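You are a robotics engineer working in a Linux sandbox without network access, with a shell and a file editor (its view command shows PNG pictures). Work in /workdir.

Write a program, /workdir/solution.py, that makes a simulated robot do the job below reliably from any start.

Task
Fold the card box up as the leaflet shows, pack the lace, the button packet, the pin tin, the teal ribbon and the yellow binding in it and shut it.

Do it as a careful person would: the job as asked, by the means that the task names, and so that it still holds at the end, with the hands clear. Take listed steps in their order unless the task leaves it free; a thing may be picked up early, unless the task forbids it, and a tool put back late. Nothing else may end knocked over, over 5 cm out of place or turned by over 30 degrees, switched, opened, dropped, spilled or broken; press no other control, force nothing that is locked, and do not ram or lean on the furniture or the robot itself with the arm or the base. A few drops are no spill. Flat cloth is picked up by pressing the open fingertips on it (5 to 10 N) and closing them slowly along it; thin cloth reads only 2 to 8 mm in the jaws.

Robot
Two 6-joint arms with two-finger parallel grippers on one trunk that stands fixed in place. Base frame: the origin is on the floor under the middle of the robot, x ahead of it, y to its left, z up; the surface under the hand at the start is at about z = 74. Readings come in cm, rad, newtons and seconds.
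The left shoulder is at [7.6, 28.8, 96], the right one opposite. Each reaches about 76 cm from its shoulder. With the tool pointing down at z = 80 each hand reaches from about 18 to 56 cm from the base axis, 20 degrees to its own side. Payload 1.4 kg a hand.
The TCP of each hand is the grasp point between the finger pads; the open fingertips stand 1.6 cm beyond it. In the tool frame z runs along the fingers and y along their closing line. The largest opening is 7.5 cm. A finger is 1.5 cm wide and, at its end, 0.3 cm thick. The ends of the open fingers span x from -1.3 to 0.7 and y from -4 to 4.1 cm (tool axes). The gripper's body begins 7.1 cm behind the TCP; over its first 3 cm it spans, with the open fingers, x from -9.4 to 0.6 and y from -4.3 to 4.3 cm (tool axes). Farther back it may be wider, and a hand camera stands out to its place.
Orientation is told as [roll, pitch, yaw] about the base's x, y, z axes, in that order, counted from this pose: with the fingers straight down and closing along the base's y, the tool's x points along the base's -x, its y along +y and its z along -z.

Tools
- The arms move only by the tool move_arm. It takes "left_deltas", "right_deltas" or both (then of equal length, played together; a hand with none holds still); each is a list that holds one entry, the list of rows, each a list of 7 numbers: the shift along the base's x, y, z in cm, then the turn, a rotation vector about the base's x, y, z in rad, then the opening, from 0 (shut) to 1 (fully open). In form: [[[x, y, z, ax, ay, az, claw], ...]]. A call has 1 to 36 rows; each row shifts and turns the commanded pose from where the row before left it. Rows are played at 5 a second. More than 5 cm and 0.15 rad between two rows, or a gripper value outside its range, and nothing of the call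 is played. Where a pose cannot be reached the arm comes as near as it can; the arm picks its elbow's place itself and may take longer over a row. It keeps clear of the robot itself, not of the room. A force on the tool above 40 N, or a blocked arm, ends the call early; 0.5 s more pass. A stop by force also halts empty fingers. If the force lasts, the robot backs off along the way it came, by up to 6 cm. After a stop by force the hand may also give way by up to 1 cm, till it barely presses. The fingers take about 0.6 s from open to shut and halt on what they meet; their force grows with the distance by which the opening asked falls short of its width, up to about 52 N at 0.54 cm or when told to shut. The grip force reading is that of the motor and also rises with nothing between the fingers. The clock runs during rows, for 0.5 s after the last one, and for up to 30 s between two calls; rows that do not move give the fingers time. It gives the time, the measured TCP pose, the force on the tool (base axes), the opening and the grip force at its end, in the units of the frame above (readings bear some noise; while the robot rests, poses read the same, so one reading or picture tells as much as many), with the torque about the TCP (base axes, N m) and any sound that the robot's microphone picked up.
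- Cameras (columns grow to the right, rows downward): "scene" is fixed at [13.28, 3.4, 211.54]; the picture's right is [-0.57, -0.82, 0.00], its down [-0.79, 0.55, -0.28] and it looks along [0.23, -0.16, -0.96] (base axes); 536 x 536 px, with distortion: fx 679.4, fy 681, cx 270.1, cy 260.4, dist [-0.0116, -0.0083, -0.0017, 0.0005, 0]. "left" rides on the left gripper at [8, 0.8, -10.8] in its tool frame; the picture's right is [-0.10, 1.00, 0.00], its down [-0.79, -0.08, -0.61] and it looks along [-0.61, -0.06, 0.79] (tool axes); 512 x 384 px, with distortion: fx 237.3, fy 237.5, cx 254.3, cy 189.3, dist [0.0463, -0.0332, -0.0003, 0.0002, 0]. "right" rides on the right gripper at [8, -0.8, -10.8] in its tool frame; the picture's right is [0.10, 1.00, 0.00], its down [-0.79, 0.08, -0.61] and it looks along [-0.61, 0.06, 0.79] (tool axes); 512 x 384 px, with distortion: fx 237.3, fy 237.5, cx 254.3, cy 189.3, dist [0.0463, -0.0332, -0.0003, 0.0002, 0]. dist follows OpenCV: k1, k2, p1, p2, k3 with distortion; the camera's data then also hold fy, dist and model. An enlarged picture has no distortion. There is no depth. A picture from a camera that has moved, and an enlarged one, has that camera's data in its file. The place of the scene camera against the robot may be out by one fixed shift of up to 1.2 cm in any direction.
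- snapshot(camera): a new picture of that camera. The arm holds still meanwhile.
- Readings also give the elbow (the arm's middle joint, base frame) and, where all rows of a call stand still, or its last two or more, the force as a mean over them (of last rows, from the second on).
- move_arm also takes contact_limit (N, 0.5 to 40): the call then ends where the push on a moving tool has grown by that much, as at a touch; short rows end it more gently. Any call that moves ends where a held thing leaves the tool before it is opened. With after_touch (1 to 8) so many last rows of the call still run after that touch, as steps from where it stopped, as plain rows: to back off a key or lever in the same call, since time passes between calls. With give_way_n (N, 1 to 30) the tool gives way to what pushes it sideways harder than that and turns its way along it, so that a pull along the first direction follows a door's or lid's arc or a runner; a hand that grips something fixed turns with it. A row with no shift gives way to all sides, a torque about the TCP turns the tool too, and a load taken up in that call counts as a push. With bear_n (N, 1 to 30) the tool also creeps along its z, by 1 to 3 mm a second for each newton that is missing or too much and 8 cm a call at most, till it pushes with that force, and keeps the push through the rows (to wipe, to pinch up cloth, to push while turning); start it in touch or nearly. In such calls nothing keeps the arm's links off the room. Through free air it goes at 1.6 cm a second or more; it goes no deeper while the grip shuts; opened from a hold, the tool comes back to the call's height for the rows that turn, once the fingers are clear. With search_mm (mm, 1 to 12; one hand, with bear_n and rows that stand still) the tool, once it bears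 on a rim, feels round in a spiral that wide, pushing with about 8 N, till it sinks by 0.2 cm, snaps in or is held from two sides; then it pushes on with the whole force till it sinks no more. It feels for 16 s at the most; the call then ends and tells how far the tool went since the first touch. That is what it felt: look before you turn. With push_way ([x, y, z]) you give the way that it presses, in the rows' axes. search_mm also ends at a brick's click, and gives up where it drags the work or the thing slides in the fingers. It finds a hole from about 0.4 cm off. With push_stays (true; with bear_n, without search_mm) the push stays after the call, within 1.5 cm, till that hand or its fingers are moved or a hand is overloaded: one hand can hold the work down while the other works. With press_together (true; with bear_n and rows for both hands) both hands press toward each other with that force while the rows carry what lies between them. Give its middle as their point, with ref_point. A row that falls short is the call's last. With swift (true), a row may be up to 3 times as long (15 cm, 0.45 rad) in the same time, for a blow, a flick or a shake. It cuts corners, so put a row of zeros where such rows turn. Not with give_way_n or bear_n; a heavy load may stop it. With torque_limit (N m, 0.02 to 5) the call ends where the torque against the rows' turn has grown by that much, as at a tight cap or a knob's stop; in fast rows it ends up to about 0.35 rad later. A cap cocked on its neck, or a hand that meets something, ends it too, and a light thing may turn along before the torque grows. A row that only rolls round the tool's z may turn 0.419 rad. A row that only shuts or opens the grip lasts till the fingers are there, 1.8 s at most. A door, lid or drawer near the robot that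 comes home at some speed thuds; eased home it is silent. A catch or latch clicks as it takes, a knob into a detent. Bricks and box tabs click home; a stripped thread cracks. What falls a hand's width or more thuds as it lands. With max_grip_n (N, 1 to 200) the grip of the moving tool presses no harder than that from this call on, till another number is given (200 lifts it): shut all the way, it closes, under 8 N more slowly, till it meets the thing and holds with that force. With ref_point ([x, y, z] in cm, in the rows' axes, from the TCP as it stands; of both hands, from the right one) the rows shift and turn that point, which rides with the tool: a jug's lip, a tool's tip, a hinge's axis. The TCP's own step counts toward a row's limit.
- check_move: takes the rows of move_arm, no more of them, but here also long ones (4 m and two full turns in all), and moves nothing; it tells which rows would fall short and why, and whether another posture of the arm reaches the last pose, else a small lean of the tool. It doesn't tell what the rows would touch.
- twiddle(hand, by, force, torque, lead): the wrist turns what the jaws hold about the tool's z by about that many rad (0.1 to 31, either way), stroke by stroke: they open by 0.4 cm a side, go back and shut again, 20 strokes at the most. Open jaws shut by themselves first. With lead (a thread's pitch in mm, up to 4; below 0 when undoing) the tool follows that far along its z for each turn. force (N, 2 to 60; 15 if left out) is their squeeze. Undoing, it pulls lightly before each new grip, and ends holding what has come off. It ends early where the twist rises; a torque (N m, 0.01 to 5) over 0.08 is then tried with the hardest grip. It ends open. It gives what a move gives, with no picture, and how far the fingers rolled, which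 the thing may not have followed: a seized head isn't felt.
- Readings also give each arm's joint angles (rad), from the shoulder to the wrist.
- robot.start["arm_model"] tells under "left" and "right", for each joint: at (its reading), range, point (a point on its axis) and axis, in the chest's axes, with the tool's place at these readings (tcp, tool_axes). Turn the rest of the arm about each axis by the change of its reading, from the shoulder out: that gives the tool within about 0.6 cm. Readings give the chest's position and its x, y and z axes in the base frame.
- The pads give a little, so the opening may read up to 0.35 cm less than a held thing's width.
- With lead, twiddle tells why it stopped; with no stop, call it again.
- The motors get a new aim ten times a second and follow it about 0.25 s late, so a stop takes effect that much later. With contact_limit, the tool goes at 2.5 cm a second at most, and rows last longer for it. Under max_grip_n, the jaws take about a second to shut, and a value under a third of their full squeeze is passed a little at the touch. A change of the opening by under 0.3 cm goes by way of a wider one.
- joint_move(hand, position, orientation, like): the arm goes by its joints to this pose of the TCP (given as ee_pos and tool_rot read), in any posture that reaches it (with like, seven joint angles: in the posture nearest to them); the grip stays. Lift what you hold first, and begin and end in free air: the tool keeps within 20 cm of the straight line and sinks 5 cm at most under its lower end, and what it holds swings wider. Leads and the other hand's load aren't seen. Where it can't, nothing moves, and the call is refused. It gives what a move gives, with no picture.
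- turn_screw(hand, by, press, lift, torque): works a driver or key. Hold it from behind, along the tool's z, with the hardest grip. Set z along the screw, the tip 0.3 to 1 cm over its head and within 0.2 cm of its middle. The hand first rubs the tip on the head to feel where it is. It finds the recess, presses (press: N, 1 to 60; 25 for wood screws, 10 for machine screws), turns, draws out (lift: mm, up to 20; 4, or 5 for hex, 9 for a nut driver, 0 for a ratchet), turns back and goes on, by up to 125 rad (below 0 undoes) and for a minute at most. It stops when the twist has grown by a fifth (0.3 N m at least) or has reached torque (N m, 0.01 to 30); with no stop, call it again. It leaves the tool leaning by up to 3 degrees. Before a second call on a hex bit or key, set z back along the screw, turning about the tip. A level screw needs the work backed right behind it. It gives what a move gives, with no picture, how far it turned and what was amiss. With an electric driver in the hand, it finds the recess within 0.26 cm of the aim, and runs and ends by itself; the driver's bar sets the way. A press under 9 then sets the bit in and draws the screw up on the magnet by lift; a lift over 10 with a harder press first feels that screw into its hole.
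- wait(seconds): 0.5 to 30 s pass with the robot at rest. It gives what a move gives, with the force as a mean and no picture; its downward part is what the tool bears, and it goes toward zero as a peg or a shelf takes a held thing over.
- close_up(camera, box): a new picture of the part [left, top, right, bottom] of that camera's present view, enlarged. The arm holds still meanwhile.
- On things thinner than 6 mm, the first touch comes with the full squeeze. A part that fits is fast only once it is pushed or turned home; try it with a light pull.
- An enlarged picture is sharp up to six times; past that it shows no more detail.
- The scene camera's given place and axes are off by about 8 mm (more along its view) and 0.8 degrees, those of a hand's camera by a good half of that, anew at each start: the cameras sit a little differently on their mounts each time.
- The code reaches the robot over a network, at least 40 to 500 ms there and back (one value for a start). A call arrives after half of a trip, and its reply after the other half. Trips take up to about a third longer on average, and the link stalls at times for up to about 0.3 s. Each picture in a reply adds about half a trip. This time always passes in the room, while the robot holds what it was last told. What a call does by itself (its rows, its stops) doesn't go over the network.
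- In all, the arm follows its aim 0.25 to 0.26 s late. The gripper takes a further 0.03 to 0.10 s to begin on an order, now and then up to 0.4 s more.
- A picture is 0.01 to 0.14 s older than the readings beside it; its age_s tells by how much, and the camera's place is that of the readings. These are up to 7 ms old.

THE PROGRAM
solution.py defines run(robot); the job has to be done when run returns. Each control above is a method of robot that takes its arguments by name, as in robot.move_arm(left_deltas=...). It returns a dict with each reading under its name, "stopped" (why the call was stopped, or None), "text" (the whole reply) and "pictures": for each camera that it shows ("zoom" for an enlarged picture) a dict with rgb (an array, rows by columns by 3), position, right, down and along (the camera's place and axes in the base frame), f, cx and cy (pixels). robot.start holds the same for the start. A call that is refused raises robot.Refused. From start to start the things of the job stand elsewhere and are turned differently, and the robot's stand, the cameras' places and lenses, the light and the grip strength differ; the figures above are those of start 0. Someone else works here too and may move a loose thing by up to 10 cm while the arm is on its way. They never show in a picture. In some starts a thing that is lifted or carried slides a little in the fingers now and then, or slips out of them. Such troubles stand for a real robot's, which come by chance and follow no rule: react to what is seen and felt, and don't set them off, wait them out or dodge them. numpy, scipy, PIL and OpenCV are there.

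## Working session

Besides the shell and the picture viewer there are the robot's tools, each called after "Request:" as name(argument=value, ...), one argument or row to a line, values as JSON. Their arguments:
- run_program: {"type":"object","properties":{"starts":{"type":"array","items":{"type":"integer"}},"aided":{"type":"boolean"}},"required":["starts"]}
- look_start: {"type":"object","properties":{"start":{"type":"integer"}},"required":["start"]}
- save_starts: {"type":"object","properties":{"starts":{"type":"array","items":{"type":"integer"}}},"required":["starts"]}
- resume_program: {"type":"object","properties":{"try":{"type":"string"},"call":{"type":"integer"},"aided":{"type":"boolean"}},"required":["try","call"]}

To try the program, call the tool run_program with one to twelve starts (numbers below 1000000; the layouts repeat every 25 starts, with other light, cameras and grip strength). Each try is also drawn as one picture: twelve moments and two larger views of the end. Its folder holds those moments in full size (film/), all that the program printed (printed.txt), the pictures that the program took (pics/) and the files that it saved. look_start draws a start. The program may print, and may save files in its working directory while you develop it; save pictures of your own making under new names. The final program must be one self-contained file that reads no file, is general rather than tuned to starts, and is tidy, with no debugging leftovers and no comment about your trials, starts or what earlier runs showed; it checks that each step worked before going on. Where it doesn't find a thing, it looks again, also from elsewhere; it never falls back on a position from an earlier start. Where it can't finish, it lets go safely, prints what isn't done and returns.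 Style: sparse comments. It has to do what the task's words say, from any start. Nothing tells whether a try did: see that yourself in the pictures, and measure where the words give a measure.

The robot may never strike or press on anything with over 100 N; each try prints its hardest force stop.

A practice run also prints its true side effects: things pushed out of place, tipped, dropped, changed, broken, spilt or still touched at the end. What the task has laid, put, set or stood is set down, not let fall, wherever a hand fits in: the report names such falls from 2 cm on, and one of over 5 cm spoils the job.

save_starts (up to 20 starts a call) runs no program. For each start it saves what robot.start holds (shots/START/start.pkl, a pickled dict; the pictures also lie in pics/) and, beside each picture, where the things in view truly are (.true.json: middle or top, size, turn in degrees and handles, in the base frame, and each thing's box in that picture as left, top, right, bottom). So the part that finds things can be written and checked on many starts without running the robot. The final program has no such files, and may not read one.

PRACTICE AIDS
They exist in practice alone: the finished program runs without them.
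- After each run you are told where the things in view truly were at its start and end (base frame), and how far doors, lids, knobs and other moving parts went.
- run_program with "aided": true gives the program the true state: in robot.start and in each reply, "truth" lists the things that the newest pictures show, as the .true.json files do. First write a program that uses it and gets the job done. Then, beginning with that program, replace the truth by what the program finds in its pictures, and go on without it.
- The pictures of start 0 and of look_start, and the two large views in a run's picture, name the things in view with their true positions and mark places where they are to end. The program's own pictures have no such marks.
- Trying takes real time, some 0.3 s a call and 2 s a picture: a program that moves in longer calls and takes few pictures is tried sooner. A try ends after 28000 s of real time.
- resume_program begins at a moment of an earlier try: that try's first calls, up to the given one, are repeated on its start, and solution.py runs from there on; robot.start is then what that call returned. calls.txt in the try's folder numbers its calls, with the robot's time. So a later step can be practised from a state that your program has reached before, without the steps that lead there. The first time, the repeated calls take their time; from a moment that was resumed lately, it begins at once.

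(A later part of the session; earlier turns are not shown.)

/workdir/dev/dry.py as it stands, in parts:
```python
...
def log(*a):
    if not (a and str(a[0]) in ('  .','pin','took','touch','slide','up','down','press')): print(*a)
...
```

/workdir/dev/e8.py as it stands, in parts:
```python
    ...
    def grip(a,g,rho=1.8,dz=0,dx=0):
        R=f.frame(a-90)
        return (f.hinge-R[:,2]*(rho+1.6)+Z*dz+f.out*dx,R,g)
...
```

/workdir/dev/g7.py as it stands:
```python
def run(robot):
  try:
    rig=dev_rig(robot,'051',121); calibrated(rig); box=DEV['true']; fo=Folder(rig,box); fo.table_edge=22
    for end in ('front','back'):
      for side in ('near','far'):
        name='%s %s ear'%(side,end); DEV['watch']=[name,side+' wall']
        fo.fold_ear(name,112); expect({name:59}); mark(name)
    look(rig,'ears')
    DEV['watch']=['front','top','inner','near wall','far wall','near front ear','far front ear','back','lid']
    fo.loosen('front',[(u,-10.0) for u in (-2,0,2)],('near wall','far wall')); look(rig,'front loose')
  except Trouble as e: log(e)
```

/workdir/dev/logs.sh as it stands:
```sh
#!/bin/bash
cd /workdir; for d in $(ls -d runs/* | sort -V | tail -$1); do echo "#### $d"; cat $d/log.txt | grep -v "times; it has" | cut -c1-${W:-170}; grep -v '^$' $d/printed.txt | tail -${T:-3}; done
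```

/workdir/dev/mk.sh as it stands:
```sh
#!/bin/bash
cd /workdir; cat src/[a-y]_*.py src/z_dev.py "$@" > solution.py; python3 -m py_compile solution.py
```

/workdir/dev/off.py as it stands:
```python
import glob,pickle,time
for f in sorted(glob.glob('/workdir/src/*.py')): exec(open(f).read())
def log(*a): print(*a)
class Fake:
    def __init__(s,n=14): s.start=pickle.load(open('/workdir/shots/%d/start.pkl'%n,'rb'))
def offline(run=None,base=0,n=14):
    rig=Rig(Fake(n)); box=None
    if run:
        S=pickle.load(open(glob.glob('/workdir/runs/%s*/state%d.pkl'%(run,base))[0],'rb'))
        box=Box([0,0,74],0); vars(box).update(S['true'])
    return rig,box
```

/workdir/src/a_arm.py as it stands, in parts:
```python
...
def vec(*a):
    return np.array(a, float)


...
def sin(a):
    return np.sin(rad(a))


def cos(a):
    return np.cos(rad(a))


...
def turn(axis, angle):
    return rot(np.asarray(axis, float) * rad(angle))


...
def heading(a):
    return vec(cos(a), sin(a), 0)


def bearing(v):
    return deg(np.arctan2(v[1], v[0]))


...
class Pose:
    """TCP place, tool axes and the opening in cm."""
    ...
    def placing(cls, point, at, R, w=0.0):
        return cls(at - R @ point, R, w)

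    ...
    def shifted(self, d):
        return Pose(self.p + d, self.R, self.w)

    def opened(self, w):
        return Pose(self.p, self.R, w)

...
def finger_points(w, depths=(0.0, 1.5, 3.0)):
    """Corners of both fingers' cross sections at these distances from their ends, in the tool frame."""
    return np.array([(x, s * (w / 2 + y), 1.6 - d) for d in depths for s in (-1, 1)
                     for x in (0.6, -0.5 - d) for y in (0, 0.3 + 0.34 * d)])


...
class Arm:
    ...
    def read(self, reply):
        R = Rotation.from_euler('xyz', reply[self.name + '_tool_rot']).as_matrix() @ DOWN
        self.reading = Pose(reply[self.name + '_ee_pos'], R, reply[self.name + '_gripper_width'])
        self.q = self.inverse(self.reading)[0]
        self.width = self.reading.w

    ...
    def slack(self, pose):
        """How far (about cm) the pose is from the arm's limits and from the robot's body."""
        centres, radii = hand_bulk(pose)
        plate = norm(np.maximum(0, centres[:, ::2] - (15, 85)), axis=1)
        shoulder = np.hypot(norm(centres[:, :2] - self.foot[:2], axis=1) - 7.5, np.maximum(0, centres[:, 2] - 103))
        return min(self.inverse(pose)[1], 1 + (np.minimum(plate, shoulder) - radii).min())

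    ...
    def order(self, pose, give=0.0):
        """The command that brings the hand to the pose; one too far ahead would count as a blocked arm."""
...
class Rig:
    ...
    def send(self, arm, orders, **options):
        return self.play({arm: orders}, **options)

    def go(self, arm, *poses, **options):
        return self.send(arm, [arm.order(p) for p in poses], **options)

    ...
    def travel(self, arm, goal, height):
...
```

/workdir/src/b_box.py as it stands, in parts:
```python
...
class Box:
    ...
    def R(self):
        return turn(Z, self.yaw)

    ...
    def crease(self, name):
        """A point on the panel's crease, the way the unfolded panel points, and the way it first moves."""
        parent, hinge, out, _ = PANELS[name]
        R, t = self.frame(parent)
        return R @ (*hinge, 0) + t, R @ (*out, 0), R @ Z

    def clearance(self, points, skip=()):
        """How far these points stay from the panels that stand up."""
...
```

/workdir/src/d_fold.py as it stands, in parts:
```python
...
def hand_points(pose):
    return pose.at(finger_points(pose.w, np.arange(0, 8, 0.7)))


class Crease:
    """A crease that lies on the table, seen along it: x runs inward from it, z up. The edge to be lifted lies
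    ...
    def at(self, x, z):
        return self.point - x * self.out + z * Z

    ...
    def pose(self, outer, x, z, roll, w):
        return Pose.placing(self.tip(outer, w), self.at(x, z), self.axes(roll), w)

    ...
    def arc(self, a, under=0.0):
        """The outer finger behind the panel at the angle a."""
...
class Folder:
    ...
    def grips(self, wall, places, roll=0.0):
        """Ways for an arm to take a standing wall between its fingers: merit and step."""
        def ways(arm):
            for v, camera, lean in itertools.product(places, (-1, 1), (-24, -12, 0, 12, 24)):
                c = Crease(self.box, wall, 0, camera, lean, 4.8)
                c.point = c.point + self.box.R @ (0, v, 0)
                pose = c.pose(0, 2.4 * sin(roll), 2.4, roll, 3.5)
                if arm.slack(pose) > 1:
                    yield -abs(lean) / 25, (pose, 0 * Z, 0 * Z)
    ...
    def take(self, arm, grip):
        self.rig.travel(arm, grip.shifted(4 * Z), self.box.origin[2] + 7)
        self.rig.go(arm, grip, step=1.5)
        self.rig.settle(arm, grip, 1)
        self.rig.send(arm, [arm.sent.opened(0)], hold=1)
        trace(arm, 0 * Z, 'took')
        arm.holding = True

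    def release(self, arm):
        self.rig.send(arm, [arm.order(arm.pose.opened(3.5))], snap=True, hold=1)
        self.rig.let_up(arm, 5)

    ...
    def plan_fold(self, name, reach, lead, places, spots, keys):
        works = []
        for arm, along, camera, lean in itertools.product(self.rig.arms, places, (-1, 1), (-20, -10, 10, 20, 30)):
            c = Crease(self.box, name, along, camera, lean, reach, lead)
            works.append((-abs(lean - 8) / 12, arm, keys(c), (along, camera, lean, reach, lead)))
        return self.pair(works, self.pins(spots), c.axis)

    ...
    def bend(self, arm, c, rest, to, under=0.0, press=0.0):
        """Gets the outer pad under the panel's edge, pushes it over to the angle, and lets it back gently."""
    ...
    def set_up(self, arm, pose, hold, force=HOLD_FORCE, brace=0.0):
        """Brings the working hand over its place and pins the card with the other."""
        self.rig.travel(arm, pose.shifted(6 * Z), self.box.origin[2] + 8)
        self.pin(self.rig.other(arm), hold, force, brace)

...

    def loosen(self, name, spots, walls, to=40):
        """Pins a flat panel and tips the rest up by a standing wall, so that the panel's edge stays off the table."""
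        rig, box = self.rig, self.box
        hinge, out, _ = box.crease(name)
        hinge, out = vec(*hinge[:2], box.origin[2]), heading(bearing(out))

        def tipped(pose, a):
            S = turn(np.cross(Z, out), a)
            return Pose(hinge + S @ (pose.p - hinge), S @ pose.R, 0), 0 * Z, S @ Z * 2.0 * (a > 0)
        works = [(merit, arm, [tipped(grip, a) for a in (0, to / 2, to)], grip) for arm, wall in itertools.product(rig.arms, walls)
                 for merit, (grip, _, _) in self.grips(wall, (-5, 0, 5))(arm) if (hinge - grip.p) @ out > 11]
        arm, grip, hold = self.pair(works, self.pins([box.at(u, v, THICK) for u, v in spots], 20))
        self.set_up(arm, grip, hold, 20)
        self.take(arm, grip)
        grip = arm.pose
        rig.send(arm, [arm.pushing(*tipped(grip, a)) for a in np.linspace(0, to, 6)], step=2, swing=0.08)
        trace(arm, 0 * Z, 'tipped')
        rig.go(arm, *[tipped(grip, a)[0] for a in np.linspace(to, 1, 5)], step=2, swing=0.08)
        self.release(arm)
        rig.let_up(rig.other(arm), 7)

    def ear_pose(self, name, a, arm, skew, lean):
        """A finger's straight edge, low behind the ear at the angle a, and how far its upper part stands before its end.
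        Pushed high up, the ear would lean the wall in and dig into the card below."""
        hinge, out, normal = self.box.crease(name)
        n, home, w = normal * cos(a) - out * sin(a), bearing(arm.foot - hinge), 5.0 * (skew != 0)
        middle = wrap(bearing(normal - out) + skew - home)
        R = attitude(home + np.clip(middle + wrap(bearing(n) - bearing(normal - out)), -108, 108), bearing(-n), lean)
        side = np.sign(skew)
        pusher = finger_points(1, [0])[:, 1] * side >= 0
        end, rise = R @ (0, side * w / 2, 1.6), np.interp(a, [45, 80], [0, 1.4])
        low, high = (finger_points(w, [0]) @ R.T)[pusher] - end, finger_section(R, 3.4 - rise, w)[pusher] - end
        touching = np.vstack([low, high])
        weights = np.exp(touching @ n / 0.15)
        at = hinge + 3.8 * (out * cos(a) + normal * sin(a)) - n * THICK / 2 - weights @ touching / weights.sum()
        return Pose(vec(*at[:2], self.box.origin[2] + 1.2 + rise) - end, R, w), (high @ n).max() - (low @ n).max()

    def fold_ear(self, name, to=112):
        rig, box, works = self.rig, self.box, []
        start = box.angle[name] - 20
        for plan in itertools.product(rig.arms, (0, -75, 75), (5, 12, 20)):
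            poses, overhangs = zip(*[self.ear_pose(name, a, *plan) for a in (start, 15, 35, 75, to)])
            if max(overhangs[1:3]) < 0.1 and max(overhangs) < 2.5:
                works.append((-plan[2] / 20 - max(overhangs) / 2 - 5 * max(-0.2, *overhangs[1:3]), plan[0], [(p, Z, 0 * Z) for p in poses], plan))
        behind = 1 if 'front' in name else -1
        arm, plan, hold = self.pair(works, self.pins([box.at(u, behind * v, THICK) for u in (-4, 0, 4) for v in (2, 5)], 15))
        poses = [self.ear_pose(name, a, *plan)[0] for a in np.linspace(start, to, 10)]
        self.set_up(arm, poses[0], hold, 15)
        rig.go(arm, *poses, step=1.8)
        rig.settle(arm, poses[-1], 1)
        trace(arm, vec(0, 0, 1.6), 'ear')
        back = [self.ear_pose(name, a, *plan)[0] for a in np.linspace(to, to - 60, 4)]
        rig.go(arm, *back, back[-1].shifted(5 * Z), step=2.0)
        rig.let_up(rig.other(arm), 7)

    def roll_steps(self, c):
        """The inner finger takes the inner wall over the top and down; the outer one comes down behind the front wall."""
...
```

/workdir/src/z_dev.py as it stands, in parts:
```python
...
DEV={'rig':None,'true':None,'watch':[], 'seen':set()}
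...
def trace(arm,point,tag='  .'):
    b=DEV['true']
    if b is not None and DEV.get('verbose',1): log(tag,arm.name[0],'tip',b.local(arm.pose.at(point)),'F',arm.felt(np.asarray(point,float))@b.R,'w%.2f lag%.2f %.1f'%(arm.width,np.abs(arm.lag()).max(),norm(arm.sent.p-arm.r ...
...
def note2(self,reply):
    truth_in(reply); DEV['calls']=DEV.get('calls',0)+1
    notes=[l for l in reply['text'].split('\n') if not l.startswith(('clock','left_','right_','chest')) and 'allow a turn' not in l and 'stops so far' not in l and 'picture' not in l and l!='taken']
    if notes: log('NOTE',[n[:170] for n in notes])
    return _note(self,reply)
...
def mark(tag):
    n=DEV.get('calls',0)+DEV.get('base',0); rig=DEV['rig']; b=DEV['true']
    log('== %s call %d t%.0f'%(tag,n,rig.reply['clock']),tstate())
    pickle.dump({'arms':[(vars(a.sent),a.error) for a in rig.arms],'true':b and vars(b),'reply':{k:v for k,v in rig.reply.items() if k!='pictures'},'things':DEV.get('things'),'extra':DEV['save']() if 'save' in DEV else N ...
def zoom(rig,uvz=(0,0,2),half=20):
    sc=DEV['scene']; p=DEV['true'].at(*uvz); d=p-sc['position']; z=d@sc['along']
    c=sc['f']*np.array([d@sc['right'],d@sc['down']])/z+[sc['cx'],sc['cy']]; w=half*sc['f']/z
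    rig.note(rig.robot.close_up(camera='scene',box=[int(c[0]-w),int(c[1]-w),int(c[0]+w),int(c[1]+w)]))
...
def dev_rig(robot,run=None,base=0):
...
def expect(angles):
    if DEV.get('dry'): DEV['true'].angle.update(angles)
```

```bash
cd /workdir; python3 - <<'E'
s=open('src/d_fold.py').read()
s=s.replace("side = np.sign(skew)\n","R = turn(np.cross(Z, heading(home)), stretch * np.interp(abs(a - 25), [12, 45], [0, 1])) @ R\n        side = -np.sign(skew)\n")
s=s.replace("def ear_pose(self, name, a, arm, skew, lean):","def ear_pose(self, name, a, arm, skew, lean, stretch):")
s=s.replace("itertools.product(rig.arms, (0, -75, 75), (5, 12, 20)):","itertools.product(rig.arms, (0, -75, 75), (0, 5, 12), (0, 15)):")
s=s.replace("(start, 15, 35, 75, to)])","(start, 13, 35, 75, to)])")
open('src/d_fold.py','w').write(s)
E
cat > /tmp/t.py <<'E'
exec(open('/workdir/dev/off.py').read())
rig,box=offline('051',121); fo=Folder(rig,box)
for name in ('near front ear','far front ear','near back ear','far back ear'):
  for plan in itertools.product(rig.arms, (0, -75, 75), (0,5),(0,15)):
    P=[fo.ear_pose(name,a,*plan) for a in (box.angle[name]-20,13,35,75,112)]
    n=box.crease(name)[2]; sl=vec(*[plan[0].slack(p[0]) for p in P])
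    if sl.min()>-2 and P[1][1]<.15 and P[2][1]<.15: print(name,plan[0].name,plan[1:],vec(*[p[1] for p in P]),sl)
E
python3 /tmp/t.py; dev/mk.sh dev/g7.py; python3 dev/dry.py
```

```text
near front ear left (-75, 0, 0) [ 1.08  0.12  0.1   0.02 -0.03] [1.66 2.02 1.77 2.87 2.64]
near front ear left (-75, 0, 15) [0.14 0.12 0.1  0.33 0.35] [1.03 2.02 1.77 3.99 7.21]
near front ear left (-75, 5, 0) [ 0.71 -0.17 -0.2  -0.19 -0.22] [1.38 2.18 1.3  1.19 0.46]
near front ear left (-75, 5, 15) [-0.09 -0.17 -0.2   0.21  0.26] [0.65 2.18 1.3  4.43 6.86]
near front ear right (-75, 0, 0) [0.08 0.12 0.1  1.07 1.79] [ 9.84 10.86  4.62  3.28  4.68]
near front ear right (-75, 0, 15) [-0.08  0.12  0.1   1.01  2.6 ] [ 6.76 10.86  4.62  2.62  4.17]
near front ear right (-75, 5, 0) [-0.23 -0.19 -0.21  0.91  1.53] [ 9.26 10.39  4.51  2.63  3.91]
near front ear right (-75, 5, 15) [-0.45 -0.19 -0.21  0.73  2.19] [ 5.79 10.39  4.51  1.95  3.42]
near front ear right (75, 0, 0) [ 3.09  0.12  0.1   0.02 -0.03] [ 4.8   9.31 12.61 13.45 11.2 ]
near front ear right (75, 0, 15) [ 3.96  0.12  0.1  -0.5  -0.11] [ 4.    9.31 12.61 10.31  7.88]
near front ear right (75, 5, 0) [ 2.64 -0.19 -0.21 -0.19 -0.22] [ 3.97  9.5  12.94 13.3  11.74]
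near front ear right (75, 5, 15) [ 3.34 -0.19 -0.21 -0.81 -0.35] [ 3.23  9.5  12.94 10.04  8.24]
far front ear right (0, 5, 0) [-0.1  -0.05 -0.09 -0.15  0.02] [ 0.21  3.52  6.2  11.62  5.24]
far front ear right (0, 5, 15) [ 0.76 -0.05 -0.09 -0.15 -0.29] [ 6.08  3.52  6.2  12.35  5.43]
far front ear right (-75, 5, 0) [-0.11 -0.06 -0.1  -0.15  0.02] [3.34 8.36 7.36 6.42 4.92]
far front ear right (-75, 5, 15) [ 0.69 -0.06 -0.1  -0.13 -0.18] [9.22 8.36 7.36 6.7  5.09]
far front ear right (75, 5, 0) [-0.11 -0.06 -0.1  -0.16 -0.25] [7.73 6.49 6.31 6.57 7.57]
far front ear right (75, 5, 15) [ 0.64 -0.06 -0.1  -0.23 -0.81] [ 8.7   6.49  6.31 13.16 14.26]
near back ear left (75, 0, 0) [0.07 0.12 0.1  0.15 1.27] [ 8.36 10.78  9.42  3.56  3.7 ]
near back ear left (75, 0, 15) [ 0.36  0.12  0.1  -0.53  1.51] [ 6.21 10.78  9.42  4.16  3.25]
near back ear left (75, 5, 0) [-0.24 -0.19 -0.21 -0.05  1.1 ] [ 7.9  10.12  8.88  3.57  3.16]
near back ear left (75, 5, 15) [ 0.05 -0.19 -0.21 -0.89  1.23] [ 5.44 10.12  8.88  3.91  2.71]
near back ear right (0, 5, 0) [ 0.87  0.01 -0.19 -0.17 -0.2 ] [0.82 4.62 6.58 7.61 6.88]
near back ear right (0, 5, 15) [-0.02  0.01 -0.19  0.16  0.31] [ 0.04  4.62  6.58 11.42 13.04]
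near back ear right (-75, 0, 0) [ 0.07  0.12  0.1   0.02 -0.03] [ 2.51  6.38  5.88  7.6  10.88]
near back ear right (-75, 0, 15) [-0.97  0.12  0.1   0.34  0.37] [ 1.23  6.38  5.88 10.93  8.44]
near back ear right (-75, 5, 0) [-0.24 -0.19 -0.21 -0.19 -0.22] [ 2.17  7.23  6.09  6.61 10.13]
near back ear right (-75, 5, 15) [-1.42 -0.19 -0.21  0.17  0.26] [ 0.86  7.23  6.09 10.61  8.92]
near back ear right (75, 5, 0) [ 0.81  0.01 -0.2  -0.18 -0.22] [-0.03  3.69  5.24  5.19  7.86]
near back ear right (75, 5, 15) [-0.02  0.01 -0.2   0.12  0.23] [-0.7   3.69  5.24  5.34  6.6 ]
far back ear left (0, 5, 15) [ 0.82 -0.05 -0.09 -0.28 -0.22] [ 0.65 -0.16  2.9   5.76  4.5 ]
far back ear left (-75, 5, 0) [-0.11 -0.06 -0.1  -0.16 -0.25] [1.04 0.21 0.28 0.96 2.13]
far back ear left (-75, 5, 15) [ 0.7  -0.06 -0.1  -0.5  -1.  ] [7.08 0.21 0.28 7.67 8.84]
far back ear left (75, 5, 0) [-0.11 -0.06 -0.1  -0.1   0.19] [-0.02  6.81  6.53  5.33  4.07]
far back ear left (75, 5, 15) [ 0.7  -0.06 -0.1  -0.19 -0.13] [5.91 6.81 6.53 5.49 4.18]
far back ear right (-75, 5, 0) [-0.1  -0.06 -0.1  -0.16 -0.25] [ 0.88  0.91  0.24 -0.62 -0.51]
far back ear right (-75, 5, 15) [ 0.13 -0.06 -0.1   0.28 -0.15] [5.27 0.91 0.24 5.63 6.05]
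NOTE ['']
pair right [-75, 5, 15] hold [0.24 5.34 1.86] [ 0.   -0.24 -0.97] room 5.0 merit 5.3
NOTE ['']
NOTE ['']
NOTE ['']
NOTE ['']
NOTE ['']
NOTE ['']
NOTE ['']
NOTE ['']
NOTE ['']
ear r tip [-0.74 -6.33  3.29] F [ 0.  0. -0.] w5.00 lag0.00 0.0 (39.1 -7.5 2) nW88? nF-32?
NOTE ['']
NOTE ['']
== near front ear call 133 t25 (39.1 -7.5 2) nW88? fW86? nF59? fF-18? nB-34? fB-18? nw1? fw1?
pair right [75, 12, 0] hold [-4.48  5.21  1.91] [-0.01 -0.24 -0.97] room 4.6 merit 6.9
NOTE ['']
NOTE ['']
NOTE ['']
NOTE ['']
NOTE ['']
NOTE ['']
NOTE ['']
NOTE ['']
NOTE ['']
ear r tip [ 7.47 -4.83  3.08] F [-0.  0. -0.] w5.00 lag0.00 0.0 (39.1 -7.5 2) fW86? fF-18?
NOTE ['']
NOTE ['']
== far front ear call 144 t55 (39.1 -7.5 2) nW88? fW86? nF59? fF59? nB-34? fB-18? nw1? fw1?
pair left [75, 5, 15] hold [ 0.17 -5.35  1.85] [-0.11  0.21 -0.97] room 4.3 merit 6.5
NOTE ['']
NOTE ['']
NOTE ['']
NOTE ['']
NOTE ['']
NOTE ['']
NOTE ['']
NOTE ['']
NOTE ['']
ear l tip [-1.16  4.48  3.38] F [ 0. -0. -0.] w5.00 lag0.00 0.0 (39.1 -7.5 2) nW88? nB-34?
NOTE ['']
NOTE ['']
== near back ear call 155 t80 (39.1 -7.5 2) nW88? fW86? nF59? fF59? nB59? fB-18? nw1? fw1?
pair left [75, 12, 15] hold [-0.  -5.   1.9] [ 0.  0. -1.] room 4.9 merit 7.5
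NOTE ['']
NOTE ['']
NOTE ['']
NOTE ['']
NOTE ['']
NOTE ['']
NOTE ['']
NOTE ['']
NOTE ['']
NOTE ['']
ear l tip [3.38 7.78 1.66] F [-0.  0.  0.] w5.00 lag0.00 0.0 (39.1 -7.5 2) fW86? fB-18?
NOTE ['']
NOTE ['']
== far back ear call 167 t110 (39.1 -7.5 2) nW88? fW86? nF59? fF59? nB59? fB59? nw1? fw1?
NOTE ['']
NOTE ['']
NOTE ['']
== ears call 170 t117 (39.1 -7.5 2) nW88? fW86? nF59? fF59? nB59? fB59? nw1? fw1?
pair right  hold [-2.45 -9.86  1.92] [ 0.26 -0.39 -0.88] room 1.2 merit 2.0
NOTE ['']
NOTE ['']
NOTE ['']
NOTE ['']
NOTE ['']
NOTE ['']
NOTE ['']
NOTE ['']
NOTE ['']
NOTE ['']
NOTE ['']
NOTE ['']
NOTE ['']
tipped r tip [ 9.55 -1.1  12.14] F [ 0.  0. -0.] w0.00 lag0.00 0.0 (39.1 -7.5 2) nW88? fW86? nF59? fF59? F0? T-0? I-0? B-0? L0?
NOTE ['']
NOTE ['']
NOTE ['']
NOTE ['']
NOTE ['']
NOTE ['']
NOTE ['']
== front loose call 190 t169 (39.1 -7.5 2) nW88? fW86? nF59? fF59? nB59? fB59? nw1? fw1?
cpu 5 sim 169 calls 69
```

```bash
cd /workdir; python3 - <<'E'
s=open('src/d_fold.py').read()
s=s.replace("""        return Pose(vec(*at[:2], self.box.origin[2] + 1.2 + rise) - end, R, w), (high""","""        rise = max(rise, -0.3 - (finger_points(w, [0]) @ R.T - end)[:, 2].min())
        return Pose(vec(*at[:2], self.box.origin[2] + 1.2 + rise) - end, R, w), (high""")
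s=s.replace("if max(overhangs[1:3]) < 0.1 and max(overhangs) < 2.5:","if max(overhangs[1:3]) < 0.1 and all(box.clearance(hand_points(p), [name]) > 0.35 for p in poses[1:]):")
s=s.replace("-plan[2] / 20 - max(overhangs) / 2 - 5","-plan[2] / 20 - max(overhangs[1:]) - 5")
open('src/d_fold.py','w').write(s)
s=open('src/z_dev.py').read()
s=s.replace("and l!='taken']","and l not in ('taken','')]")
open('src/z_dev.py','w').write(s)
E
dev/mk.sh dev/g7.py; python3 dev/dry.py | cut -c1-150
```

```text
pair right [75, 5, 15] hold [0.24 5.34 1.86] [ 0.   -0.24 -0.97] room 4.6 merit 7.2
ear r tip [-5.46 -3.99  3.03] F [ 0. -0.  0.] w5.00 lag0.00 0.0 (39.1 -7.5 2) nW88? nF-32?
== near front ear call 133 t28 (39.1 -7.5 2) nW88? fW86? nF59? fF-18? nB-34? fB-18? nw1? fw1?
pair right [75, 12, 15] hold [-4.48  5.21  1.91] [-0.01 -0.24 -0.97] room 4.8 merit 7.2
ear r tip [ 7.28 -4.9   3.59] F [-0.  0. -0.] w5.00 lag0.00 0.0 (39.1 -7.5 2) fW86? fF-18?
== far front ear call 145 t62 (39.1 -7.5 2) nW88? fW86? nF59? fF59? nB-34? fB-18? nw1? fw1?
pair left [75, 5, 15] hold [ 0.17 -5.35  1.85] [-0.11  0.21 -0.97] room 4.3 merit 5.9
ear l tip [-1.16  4.48  3.38] F [ 0. -0. -0.] w5.00 lag0.00 0.0 (39.1 -7.5 2) nW88? nB-34?
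== near back ear call 156 t87 (39.1 -7.5 2) nW88? fW86? nF59? fF59? nB59? fB-18? nw1? fw1?
pair left [75, 12, 15] hold [-0.  -5.   1.9] [ 0.  0. -1.] room 4.9 merit 7.9
ear l tip [3.38 7.78 2.06] F [ 0. -0. -0.] w5.00 lag0.00 0.0 (39.1 -7.5 2) fW86? fB-18?
== far back ear call 168 t117 (39.1 -7.5 2) nW88? fW86? nF59? fF59? nB59? fB59? nw1? fw1?
== ears call 171 t123 (39.1 -7.5 2) nW88? fW86? nF59? fF59? nB59? fB59? nw1? fw1?
pair right  hold [-2.45 -9.86  1.92] [ 0.26 -0.39 -0.88] room 1.2 merit 2.0
tipped r tip [ 9.55 -1.1  12.14] F [ 0.  0. -0.] w0.00 lag0.00 0.0 (39.1 -7.5 2) nW88? fW86? nF59? fF59? F0? T-0? I-0? B-0? L0?
== front loose call 191 t176 (39.1 -7.5 2) nW88? fW86? nF59? fF59? nB59? fB59? nw1? fw1?
cpu 5 sim 176 calls 70
```

```bash
cd /workdir; python3 - <<'E'
s=open('src/d_fold.py').read()
s=s.replace("return Pose(hinge + S @ (pose.p - hinge), S @ pose.R, 0), 0 * Z, S @ Z * 2.0 * (a > 0)","return Pose.placing(Z, hinge + S @ (pose.at(Z) - hinge), pose.R), Z, S @ Z * 2.5 * (a > 0)")
s=s.replace("self.rig.send(arm, [arm.sent.opened(0)], hold=1)\n        trace(arm, 0 * Z, 'took')","self.rig.send(arm, [arm.sent.opened(0)], hold=1, max_grip_n=15)\n        trace(arm, 0 * Z, 'took')")
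s=s.replace("def loosen(self, name, spots, walls, to=40):","def loosen(self, name, spots, walls, to=36):")
open('src/d_fold.py','w').write(s)
E
dev/mk.sh dev/g7.py; python3 dev/dry.py | cut -c1-150 | tail -4
```

```text
pair left  hold [ -1.94 -10.41   1.86] [ 0.1   0.22 -0.97] room 5.1 merit 5.8
tipped l tip [-8.71 -0.77 12.32] F [-0.  0.  0.] w0.00 lag0.00 0.0 (39.1 -7.5 2) nW88? fW86? nF59? fF59? F0? T-0? I-0? B-0? L0?
== front loose call 190 t157 (39.1 -7.5 2) nW88? fW86? nF59? fF59? nB59? fB59? nw1? fw1?
cpu 5 sim 157 calls 69
```

Request:
resume_program(
  try="051_start14",
  call=121,
  aided=true,
)

```text
start 14: the program ran to its end; ended at 324 s after 32 calls; force stops 0; side effects: none; picture: runs/056_start14/film.png
truly, at the start (base frame, cm): card box middle [40.1, -4.6, 74.1], turned 10.0 degrees; lace middle [35.9, 34.5, 74.9], turned 166.0 degrees; card box inside top [40.1, -4.4, 74.3], turned 10.0 degrees; button packet middle [62.3, 33.9, 74.9], turned -16.0 degrees; pin tin middle [60.5, -25.9, 74.9], turned -12.0 degrees; teal ribbon middle [42.0, -30.7, 74.9], turned 151.0 degrees; yellow binding middle [49.5, -43.3, 74.9], turned 73.0 degrees; card box left back ear middle [26.9, 3.7, 74.1], turned to 0.0 degrees (shut 90.0, open 0.0); card box left lid wing middle [26.0, 14.1, 74.1], turned to 0.0 degrees (shut 90.0, open 0.0); card box back wall middle [38.2, 5.8, 74.1], turned to -0.0 degrees (shut 90.0, open 0.0); card box left side middle [28.7, -6.6, 74.1], turned to 0.0 degrees (shut 90.0, open 0.0); card box lid middle [36.4, 15.7, 74.1], turned to 0.0 degrees (shut 90.0, open 0.0); card box left front ear middle [30.6, -17.2, 74.1], turned to -0.0 degrees (shut 90.0, open 0.0); card box front wall middle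 [42.0, -15.0, 74.1], turned to -0.0 degrees (shut 90.0, open 0.0); card box wall top middle [42.5, -17.7, 74.1], turned to -0.0 degrees (shut 90.0, open 0.0); card box lid flap middle [34.7, 25.2, 74.1], turned to 0.0 degrees (shut 90.0, open 0.0)
truly, at the end (base frame, cm): card box middle [39.0, -7.5, 74.1], turned 2.0 degrees; lace middle [35.9, 34.5, 74.9], turned 166.0 degrees; card box inside top [39.0, -7.3, 74.3], turned 2.0 degrees; button packet middle [62.3, 33.9, 74.9], turned -16.0 degrees; pin tin middle [60.5, -25.9, 74.9], turned -12.0 degrees; teal ribbon middle [42.0, -30.7, 74.9], turned 151.0 degrees; yellow binding middle [49.5, -43.3, 74.9], turned 73.0 degrees; card box left back ear middle [31.0, 1.6, 77.0], turned to 53.1 degrees (shut 90.0, open 0.0); card box front wall middle [39.5, -18.1, 74.2], turned to 0.1 degrees (shut 90.0, open 0.0); card box right front ear middle [46.8, -16.7, 77.1], turned to 54.9 degrees (shut 90.0, open 0.0); card box left front ear middle [32.0, -17.3, 77.1], turned to 54.3 degrees (shut 90.0, open 0.0); card box back wall middle [38.6, 3.1, 74.1], turned to 0.0 degrees (shut 90.0, open 0.0); card box left side middle [29.3, -7.9, 76.5], turned to 75.8 degrees (shut 90.0, open 0.0); card box wall top middle [39.6, -20.8, 74.2], turned to -0.0 degrees (shut 90.0, open 0.0); card box right side middle [48.8, -7.1, 76.5], turned to 75.8 degrees (shut 90.0, open 0.0); card box inner wall middle [39.7, -23.5, 74.2], turned to -0.0 degrees (shut 90.0, open 0.0)
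truly, parts that move: card box left back ear turns from 90 (shut) to 0 (open) degrees: 0 at the start, -34 to 104.7 on the way, 53.1 at the end; card box left lid wing turns from 90 (shut) to 0 (open) degrees: 0 at the start, 0 to 1.4 on the way, 1.3 at the end; card box back wall turns from 90 (shut) to 0 (open) degrees: -0 at the start, -0 to 0.1 on the way, 0 at the end; card box left side turns from 90 (shut) to 0 (open) degrees: 0 at the start, 0 to 87.9 on the way, 75.8 at the end; card box lid turns from 90 (shut) to 0 (open) degrees: 0 at the start, -0.1 to 0 on the way, -0.1 at the end; card box left front ear turns from 90 (shut) to 0 (open) degrees: -0 at the start, -31.8 to 105.7 on the way, 54.3 at the end; card box front wall turns from 90 (shut) to 0 (open) degrees: -0 at the start, -0 to 0.1 on the way, 0.1 at the end; card box wall top turns from 90 (shut) to 0 (open) degrees: -0 at the start, -0 to -0 on the way, -0 at the end
```

```bash
cd /workdir; W=200 dev/logs.sh 1
```

```text
#### runs/056_start14
pair right [75, 5, 15] hold [0.24 5.34 1.86] [ 0.   -0.24 -0.97] room 4.6 merit 7.2
pin l tip [0.26 5.39 0.33] F [ -0.33   0.23 -14.55] w0.00 lag0.08 5.6 (39.1 -7.5 2) nW88 nF-32
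ear r tip [-5.71 -4.31  2.74] F [-0.09  0.61  2.64] w5.03 lag0.02 1.0 (39.1 -7.5 2) nW81 nF106
== near front ear call 132 t270 (39.1 -7.5 2) nW81 fW86 nF54 fF-18? nB-34 fB-18 nw1? fw1?
pair right [75, 12, 15] hold [-4.48  5.21  1.91] [-0.01 -0.24 -0.97] room 4.8 merit 7.2
pin l tip [-3.79  5.28  0.34] F [ -0.3    0.36 -14.49] w0.00 lag0.10 5.9 (39.1 -7.5 2) fW86 fF-18
ear r tip [ 7.29 -5.1   3.45] F [-0.63  0.41  1.58] w5.03 lag0.02 0.7 (39.1 -7.5 2) fW76 fF106
== far front ear call 143 t301 (39.0 -7.5 2) nW81 fW76 nF54 fF55 nB-34 fB-18? nw1? fw1?
pair left [75, 12, 15] hold [ 0.17 -5.35  1.85] [-0.11  0.21 -0.97] room 4.1 merit 5.8
pin r tip [ 0.28 -5.18  0.03] F [ -0.04   0.43 -14.39] w0.01 lag0.07 3.4 (39.0 -7.5 2) nW81 nB-34
ear l tip [-1.35  4.25  3.57] F [ 0.74 -1.19 -1.03] w4.99 lag0.02 0.7 (39.0 -7.5 2) nW76 nB105
== near back ear call 153 t324 (39.0 -7.5 2) nW76 fW76 nF54 fF55 nB53 fB-18? nw1? fw1?
the hands cannot both reach the box
```

```bash
cd /workdir; cat > /tmp/t.py <<'E'
exec(open('/workdir/dev/off.py').read())
rig,box=offline('056',153); fo=Folder(rig,box)
for name in ('far back ear',):
  for plan in itertools.product(rig.arms, (0, -75, 75), (0,5,12),(0,15)):
    P=[fo.ear_pose(name,a,*plan) for a in (box.angle[name]-20,13,35,75,112)]
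    n=box.crease(name)[2]; sl=vec(*[plan[0].slack(p[0]) for p in P])
    if sl.min()>0: print(name,plan[0].name,plan[1:],vec(*[p[1] for p in P]),sl,vec(*[box.clearance(hand_points(p[0]),[name]) for p in P]))
E
python3 /tmp/t.py; cat runs/056*/calls.txt | tail -35 | cut -c1-100
```

```text
far back ear left (0, 0, 15) [ 1.62  0.81  0.68 -0.02 -0.19] [2.7  1.41 3.85 5.11 4.19] [1.64 2.55 2.82 3.74 3.37]
far back ear left (0, 5, 15) [ 1.28  0.52  0.39 -0.19 -0.34] [0.77 0.04 3.07 5.77 4.54] [1.65 2.53 2.81 3.82 3.33]
far back ear left (-75, 0, 0) [ 0.65  0.81  0.68  0.14 -0.18] [3.32 1.46 0.8  0.11 0.22] [0.12 0.37 0.53 0.86 0.09]
far back ear left (-75, 0, 15) [ 1.27  0.81  0.68 -0.1  -0.85] [9.14 1.46 0.8  6.65 6.91] [0.19 0.37 0.53 2.16 0.22]
far back ear left (-75, 5, 0) [ 0.38  0.55  0.41 -0.06 -0.39] [1.38 0.26 0.25 0.93 2.07] [0.13 0.34 0.56 1.06 0.02]
far back ear left (-75, 5, 15) [ 1.09  0.55  0.41 -0.38 -1.18] [7.19 0.26 0.25 7.64 8.77] [0.27 0.34 0.56 2.44 0.5 ]
far back ear left (75, 0, 0) [0.65 0.81 0.68 0.2  0.26] [2.06 6.42 5.92 4.69 3.77] [2.7  3.21 3.07 3.99 3.65]
far back ear left (75, 0, 15) [ 1.29  0.81  0.68 -0.01 -0.13] [7.78 6.42 5.92 4.81 3.85] [2.75 3.21 3.07 3.7  3.44]
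far back ear left (75, 5, 0) [0.38 0.55 0.4  0.01 0.07] [0.17 6.83 6.48 5.34 4.13] [2.71 3.21 3.07 3.86 3.45]
far back ear left (75, 5, 15) [ 1.1   0.55  0.4  -0.13 -0.2 ] [5.89 6.83 6.48 5.5  4.22] [2.73 3.21 3.07 3.98 3.19]
far back ear left (75, 12, 15) [ 0.8   0.12 -0.03 -0.28 -0.25] [3.25 4.82 7.17 6.4  4.59] [2.7  3.24 3.17 3.95 2.83]
far back ear right (-75, 0, 15) [ 0.73  0.81  0.68  0.52 -0.07] [4.68 2.9  2.25 7.04 6.41] [1.58 0.37 0.53 0.9  0.  ]
far back ear right (-75, 5, 15) [ 0.5   0.55  0.41  0.38 -0.29] [5.22 1.09 0.32 5.54 6.1 ] [1.74 0.34 0.56 1.14 0.02]
119 238.5 s move_arm
120 242.7 s move_arm
121 242.8 s snapshot
122 243.1 s snapshot
123 248.2 s move_arm
124 252.0 s move_arm
125 253.1 s move_arm
126 254.3 s move_arm
127 255.3 s move_arm
128 257.6 s move_arm
129 263.0 s move_arm
130 263.9 s move_arm
131 267.3 s move_arm
132 269.6 s move_arm
133 278.4 s move_arm
134 280.2 s move_arm
135 282.2 s move_arm
136 283.3 s move_arm
137 284.5 s move_arm
138 285.6 s move_arm
139 287.8 s move_arm
140 294.6 s move_arm
141 295.5 s move_arm
142 298.9 s move_arm
143 301.2 s move_arm
144 306.5 s move_arm
145 308.1 s move_arm
146 309.2 s move_arm
147 310.2 s move_arm
148 311.3 s move_arm
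149 312.9 s move_arm
150 318.8 s move_arm
151 319.6 s move_arm
152 322.0 s move_arm
153 323.9 s move_arm
```

```bash
cd /workdir; python3 - <<'E'
s=open('src/d_fold.py').read()
s=s.replace("""        hinge, out, normal = self.box.crease(name)
        n, home, w =""","""        hinge, out, normal = self.box.crease(name)
        normal = heading(bearing(normal))
        n, home, w =""")
open('src/d_fold.py','w').write(s)
E
cat > dev/g7.py <<'E'
def run(robot):
  try:
    rig=dev_rig(robot,'056',153); box=DEV['true']; fo=Folder(rig,box); fo.table_edge=22
    for name in ('far back ear',):
        DEV['watch']=[name,'far wall']
        fo.fold_ear(name,112); expect({name:55}); mark(name)
    DEV['watch']=['front','top','inner','near wall','far wall','near front ear','far front ear']
    fo.loosen('front',[(u,-10.0) for u in (-2,0,2)],('near wall','far wall')); expect({'front':8}); mark('front loose')
    if box.angle['front']<4: return
    arm,plan,hold=fo.plan_fold('front',10,38,(-1.5,1.5),[box.at(u,v,.3) for u in (-2,0,2) for v in (3,5,7)],lambda c:[c.arc(0),c.arc(60)]+fo.roll_steps(c)[::3])
    c=Crease(box,'front',*plan)
    fo.set_up(arm,c.arc(0)[0],hold,brace=2*c.out)
    fo.bend(arm,c,5,95)
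    zoom(rig); mark('raised')
  except Trouble as e: log(e)
E
dev/mk.sh dev/g7.py; python3 dev/dry.py | cut -c1-150
```

```text
pair left [75, 5, 15] hold [-0.  -5.   1.9] [ 0.  0. -1.] room 4.7 merit 8.5
ear l tip [3.31 7.86 1.85] F [-0. -0. -0.] w5.00 lag0.00 0.0 (39.0 -7.5 2) fW76? fB-18?
== far back ear call 166 t29 (39.0 -7.5 2) nW76? fW76? nF54? fF55? nB53? fB55? nw1? fw1?
pair left  hold [ -1.94 -10.41   1.86] [ 0.1   0.22 -0.97] room 5.1 merit 5.8
tipped l tip [-8.71 -0.78 12.32] F [-0.  0.  0.] w0.00 lag0.00 0.0 (39.0 -7.5 2) nW76? fW76? nF54? fF55? F0? T-0? I-0?
== front loose call 183 t63 (39.0 -7.5 2) nW76? fW76? nF54? fF55? nB53? fB55? F8? nw1? fw1?
pair right [1.5, 1, 10, 10, 38] hold [-1.76  7.34  1.86] [ 0.   -0.24 -0.97] room 4.5 merit 6.4
== raised call 211 t105 (39.0 -7.5 2) nW76? fW76? nF54? fF55? nB53? fB55? F8? nw1? fw1?
cpu 4 sim 105 calls 58
```

Request:
resume_program(
  try="056_start14",
  call=153,
  aided=true,
)

```text
start 14: the program ran to its end; ended at 385 s after 28 calls; force stops 0; side effects: none; picture: runs/057_start14/film.png
truly, at the start (base frame, cm): card box middle [40.1, -4.6, 74.1], turned 10.0 degrees; lace middle [35.9, 34.5, 74.9], turned 166.0 degrees; card box inside top [40.1, -4.4, 74.3], turned 10.0 degrees; button packet middle [62.3, 33.9, 74.9], turned -16.0 degrees; pin tin middle [60.5, -25.9, 74.9], turned -12.0 degrees; teal ribbon middle [42.0, -30.7, 74.9], turned 151.0 degrees; yellow binding middle [49.5, -43.3, 74.9], turned 73.0 degrees; card box left back ear middle [26.9, 3.7, 74.1], turned to 0.0 degrees (shut 90.0, open 0.0); card box left lid wing middle [26.0, 14.1, 74.1], turned to 0.0 degrees (shut 90.0, open 0.0); card box back wall middle [38.2, 5.8, 74.1], turned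 to -0.0 degrees (shut 90.0, open 0.0); card box left side middle [28.7, -6.6, 74.1], turned to 0.0 degrees (shut 90.0, open 0.0); card box lid middle [36.4, 15.7, 74.1], turned to 0.0 degrees (shut 90.0, open 0.0); card box left front ear middle [30.6, -17.2, 74.1], turned to -0.0 degrees (shut 90.0, open 0.0); card box front wall middle [42.0, -15.0, 74.1], turned to -0.0 degrees (shut 90.0, open 0.0); card box wall top middle [42.5, -17.7, 74.1], turned to -0.0 degrees (shut 90.0, open 0.0); card box lid flap middle [34.7, 25.2, 74.1], turned to 0.0 degrees (shut 90.0, open 0.0)
truly, at the end (base frame, cm): card box middle [39.2, -7.5, 74.2], turned 1.0 degrees; lace middle [35.9, 34.5, 74.9], turned 166.0 degrees; card box inside top [39.2, -7.4, 74.3], turned 1.0 degrees; button packet middle [62.3, 33.9, 74.9], turned -16.0 degrees; pin tin middle [60.5, -25.9, 74.9], turned -12.0 degrees; teal ribbon middle [42.0, -30.7, 74.9], turned 151.0 degrees; yellow binding middle [49.5, -43.3, 74.9], turned 73.0 degrees; card box left front ear middle [32.6, -17.2, 76.6], turned to 54.4 degrees (shut 90.0, open 0.0); card box left back ear middle [31.9, 1.7, 76.6], turned to 53.0 degrees (shut 90.0, open 0.0); card box front wall middle [39.4, -18.1, 74.2], turned to 0.1 degrees (shut 90.0, open 0.0); card box left side middle [30.0, -7.7, 76.6], turned to 88.6 degrees (shut 90.0, open 0.0); card box wall top middle [39.5, -20.8, 74.2], turned to 1.4 degrees (shut 90.0, open 0.0); card box inner wall middle [39.6, -23.5, 74.2], turned to 0.5 degrees (shut 90.0, open 0.0); card box right front ear middle [46.6, -16.9, 76.9], turned to 54.7 degrees (shut 90.0, open 0.0); card box back wall middle [39.0, 3.0, 74.2], turned to -0.5 degrees (shut 90.0, open 0.0); card box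 right side middle [48.7, -7.3, 76.6], turned to 80.6 degrees (shut 90.0, open 0.0)
truly, parts that move: card box left back ear turns from 90 (shut) to 0 (open) degrees: 0 at the start, -34 to 104.7 on the way, 53 at the end; card box left lid wing turns from 90 (shut) to 0 (open) degrees: 0 at the start, 0 to 1.4 on the way, 1.3 at the end; card box back wall turns from 90 (shut) to 0 (open) degrees: -0 at the start, -1.5 to 0.1 on the way, -0.5 at the end; card box left side turns from 90 (shut) to 0 (open) degrees: 0 at the start, 0 to 88.9 on the way, 88.6 at the end; card box lid turns from 90 (shut) to 0 (open) degrees: 0 at the start, -0.1 to 0 on the way, -0 at the end; card box left front ear turns from 90 (shut) to 0 (open) degrees: -0 at the start, -31.8 to 105.7 on the way, 54.4 at the end; card box front wall turns from 90 (shut) to 0 (open) degrees: -0 at the start, -0 to 13.3 on the way, 0.1 at the end; card box wall top turns from 90 (shut) to 0 (open) degrees: -0 at the start, -0 to 7.6 on the way, 1.4 at the end
```

```bash
cd /workdir; W=200 dev/logs.sh 1
```

```text
#### runs/057_start14
pair left [75, 5, 15] hold [-0.  -5.   1.9] [ 0.  0. -1.] room 4.7 merit 8.5
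pin r tip [ 0.17 -5.16  0.02] F [ -0.05   0.49 -14.56] w0.02 lag0.07 3.3 (39.0 -7.5 2) fW76 fB-18
ear l tip [3.33 8.16 1.75] F [-0.04 -1.93 -0.9 ] w4.97 lag0.01 0.9 (39.0 -7.5 2) fW81 fB106
== far back ear call 165 t352 (39.0 -7.5 2) nW76? fW81 nF54 fF55 nB53 fB53 nw1? fw1?
pair left  hold [ -1.94 -10.41   1.86] [ 0.1   0.22 -0.97] room 5.1 merit 5.8
pin r tip [ -1.98 -10.29  -0.05] F [ -0.15   0.33 -18.77] w0.02 lag0.10 4.8 (39.0 -7.5 2) nW76 fW81 nF54 fF55 F-0 T0 I-0
took l tip [-8.88  5.13  4.16] F [-1.   -0.88 -0.51] w0.30 lag0.03 0.7 (39.2 -7.5 1) nW88 fW81 nF54 fF55 F0 T0 I-0
tipped l tip [-8.91  3.36  9.44] F [-1.16 -3.53  6.72] w0.40 lag0.07 4.6 (39.2 -8.1 1 tilt(21, 77.8)) nW84 fW81 nF55 fF55 F13 T8 I0
== front loose call 181 t385 (39.2 -7.5 1) nW89 fW81 nF54 fF55 nB53 fB53? T1 nw1? fw1?
```

```bash
cd /workdir; python3 - <<'E'
s=open('src/d_fold.py').read()
s=s.replace("in self.grips(wall, (-5, 0, 5))(arm) if","in self.grips(wall, (-5, 0, 5), roll)(arm) if")
s=s.replace("def loosen(self, name, spots, walls, to=36):","def loosen(self, name, spots, walls, to=32, roll=0):")
s=s.replace("pose = c.pose(0, 2.4 * sin(roll), 2.4, roll, 3.5)","pose = c.pose(0, 2.4 * sin(roll), 2.4 * cos(roll), roll, 3.5)")
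s=s.replace("""        self.rig.travel(arm, grip.shifted(4 * Z), self.box.origin[2] + 7)
        self.rig.go(arm, grip, step=1.5)""","""        self.rig.travel(arm, grip.shifted(4 * Z), self.box.origin[2] + 7)
        self.rig.go(arm, grip, step=2)""")
s=s.replace("""    def release(self, arm):
        self.rig.send(arm, [arm.order(arm.pose.opened(3.5))], snap=True, hold=1)
""","""    def release(self, arm):
        self.rig.send(arm, [arm.order(arm.pose.opened(4))], snap=True, hold=1)
""")
open('src/d_fold.py','w').write(s)
E
cat > dev/g7.py <<'E'
def run(robot):
  try:
    rig=dev_rig(robot,'057',165); box=DEV['true']; fo=Folder(rig,box); fo.table_edge=22
    DEV['watch']=['front','top','inner','near wall','far wall','near front ear','far front ear']
    fo.loosen('front',[(u,-9.7) for u in (-2,0,2)],('near wall','far wall'),32,-25); expect({'front':8}); mark('front loose')
    if box.angle['front']<4: return
    arm,plan,hold=fo.plan_fold('front',10,38,(-1.5,1.5),[box.at(u,v,.3) for u in (-2,0,2) for v in (3,5,7)],lambda c:[c.arc(0),c.arc(60)]+fo.roll_steps(c)[::3])
    c=Crease(box,'front',*plan)
    fo.set_up(arm,c.arc(0)[0],hold,brace=2*c.out)
    fo.bend(arm,c,5,95)
    zoom(rig); mark('raised')
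  except Trouble as e: log(e)
E
dev/mk.sh dev/g7.py; python3 dev/dry.py | cut -c1-150
```

```text
pair left  hold [-2.  -9.7  1.9] [ 0.  0. -1.] room 3.1 merit 7.1
tipped l tip [-10.46   0.41  11.15] F [ 0. -0. -0.] w0.00 lag0.00 0.0 (39.0 -7.5 2) nW76? fW81? nF54? fF55? F0? T-0? I-0?
== front loose call 182 t30 (39.0 -7.5 2) nW76? fW81? nF54? fF55? nB53? fB53? F8? nw1? fw1?
pair right [1.5, 1, 10, 10, 38] hold [-1.76  7.34  1.86] [ 0.   -0.24 -0.97] room 4.5 merit 6.4
== raised call 210 t71 (39.0 -7.5 2) nW76? fW81? nF54? fF55? nB53? fB53? F8? nw1? fw1?
cpu 4 sim 71 calls 45
```

Request:
resume_program(
  try="057_start14",
  call=165,
  aided=true,
)

```text
start 14: the program ran to its end; ended at 417 s after 40 calls; force stops 0; side effects: trim box is still touched; picture: runs/058_start14/film.png
truly, at the start (base frame, cm): card box middle [40.1, -4.6, 74.1], turned 10.0 degrees; lace middle [35.9, 34.5, 74.9], turned 166.0 degrees; card box inside top [40.1, -4.4, 74.3], turned 10.0 degrees; button packet middle [62.3, 33.9, 74.9], turned -16.0 degrees; pin tin middle [60.5, -25.9, 74.9], turned -12.0 degrees; teal ribbon middle [42.0, -30.7, 74.9], turned 151.0 degrees; yellow binding middle [49.5, -43.3, 74.9], turned 73.0 degrees; card box left back ear middle [26.9, 3.7, 74.1], turned to 0.0 degrees (shut 90.0, open 0.0); card box left lid wing middle [26.0, 14.1, 74.1], turned to 0.0 degrees (shut 90.0, open 0.0); card box back wall middle [38.2, 5.8, 74.1], turned to -0.0 degrees (shut 90.0, open 0.0); card box left side middle [28.7, -6.6, 74.1], turned to 0.0 degrees (shut 90.0, open 0.0); card box lid middle [36.4, 15.7, 74.1], turned to 0.0 degrees (shut 90.0, open 0.0); card box left front ear middle [30.6, -17.2, 74.1], turned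 to -0.0 degrees (shut 90.0, open 0.0); card box front wall middle [42.0, -15.0, 74.1], turned to -0.0 degrees (shut 90.0, open 0.0); card box wall top middle [42.5, -17.7, 74.1], turned to -0.0 degrees (shut 90.0, open 0.0); card box lid flap middle [34.7, 25.2, 74.1], turned to 0.0 degrees (shut 90.0, open 0.0)
truly, at the end (base frame, cm): card box middle [39.0, -7.5, 74.1], turned 3.0 degrees; lace middle [35.9, 34.5, 74.9], turned 166.0 degrees; card box inside top [39.0, -7.3, 74.3], turned 3.0 degrees; button packet middle [62.3, 33.9, 74.9], turned -16.0 degrees; pin tin middle [60.5, -25.9, 74.9], turned -12.0 degrees; teal ribbon middle [41.9, -30.4, 74.9], turned 149.0 degrees; yellow binding middle [49.5, -43.3, 74.9], turned 73.0 degrees; card box back wall middle [38.5, 3.1, 74.2], turned to 0.4 degrees (shut 90.0, open 0.0); card box left back ear middle [30.6, 1.6, 77.1], turned to 52.9 degrees (shut 90.0, open 0.0); card box inner wall middle [39.6, -21.3, 79.6], turned to 1.4 degrees (shut 90.0, open 0.0); card box wall top middle [39.6, -19.4, 77.7], turned to 1.3 degrees (shut 90.0, open 0.0); card box right back ear middle [46.6, 2.3, 77.2], turned to 53.1 degrees (shut 90.0, open 0.0); card box front wall middle [39.5, -17.4, 75.8], turned to 43.0 degrees (shut 90.0, open 0.0); card box left side middle [29.0, -8.0, 76.4], turned to 69.3 degrees (shut 90.0, open 0.0); card box left front ear middle [31.9, -16.8, 77.3], turned to 66.4 degrees (shut 90.0, open 0.0); card box right front ear middle [46.9, -16.1, 77.4], turned to 66.0 degrees (shut 90.0, open 0.0)
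truly, parts that move: card box left back ear turns from 90 (shut) to 0 (open) degrees: 0 at the start, 0 to 53.1 on the way, 52.9 at the end; card box left lid wing turns from 90 (shut) to 0 (open) degrees: 0 at the start, 0 to 1.3 on the way, 1.3 at the end; card box back wall turns from 90 (shut) to 0 (open) degrees: -0 at the start, -1.6 to 3 on the way, 0.4 at the end; card box left side turns from 90 (shut) to 0 (open) degrees: 0 at the start, 0 to 75.8 on the way, 69.3 at the end; card box lid turns from 90 (shut) to 0 (open) degrees: 0 at the start, 0 to 0 on the way, -0 at the end; card box left front ear turns from 90 (shut) to 0 (open) degrees: -0 at the start, -0 to 91.4 on the way, 66.4 at the end; card box front wall turns from 90 (shut) to 0 (open) degrees: -0 at the start, -0 to 89.8 on the way, 43 at the end; card box wall top turns from 90 (shut) to 0 (open) degrees: -0 at the start, -0 to 9.9 on the way, 1.3 at the end
```

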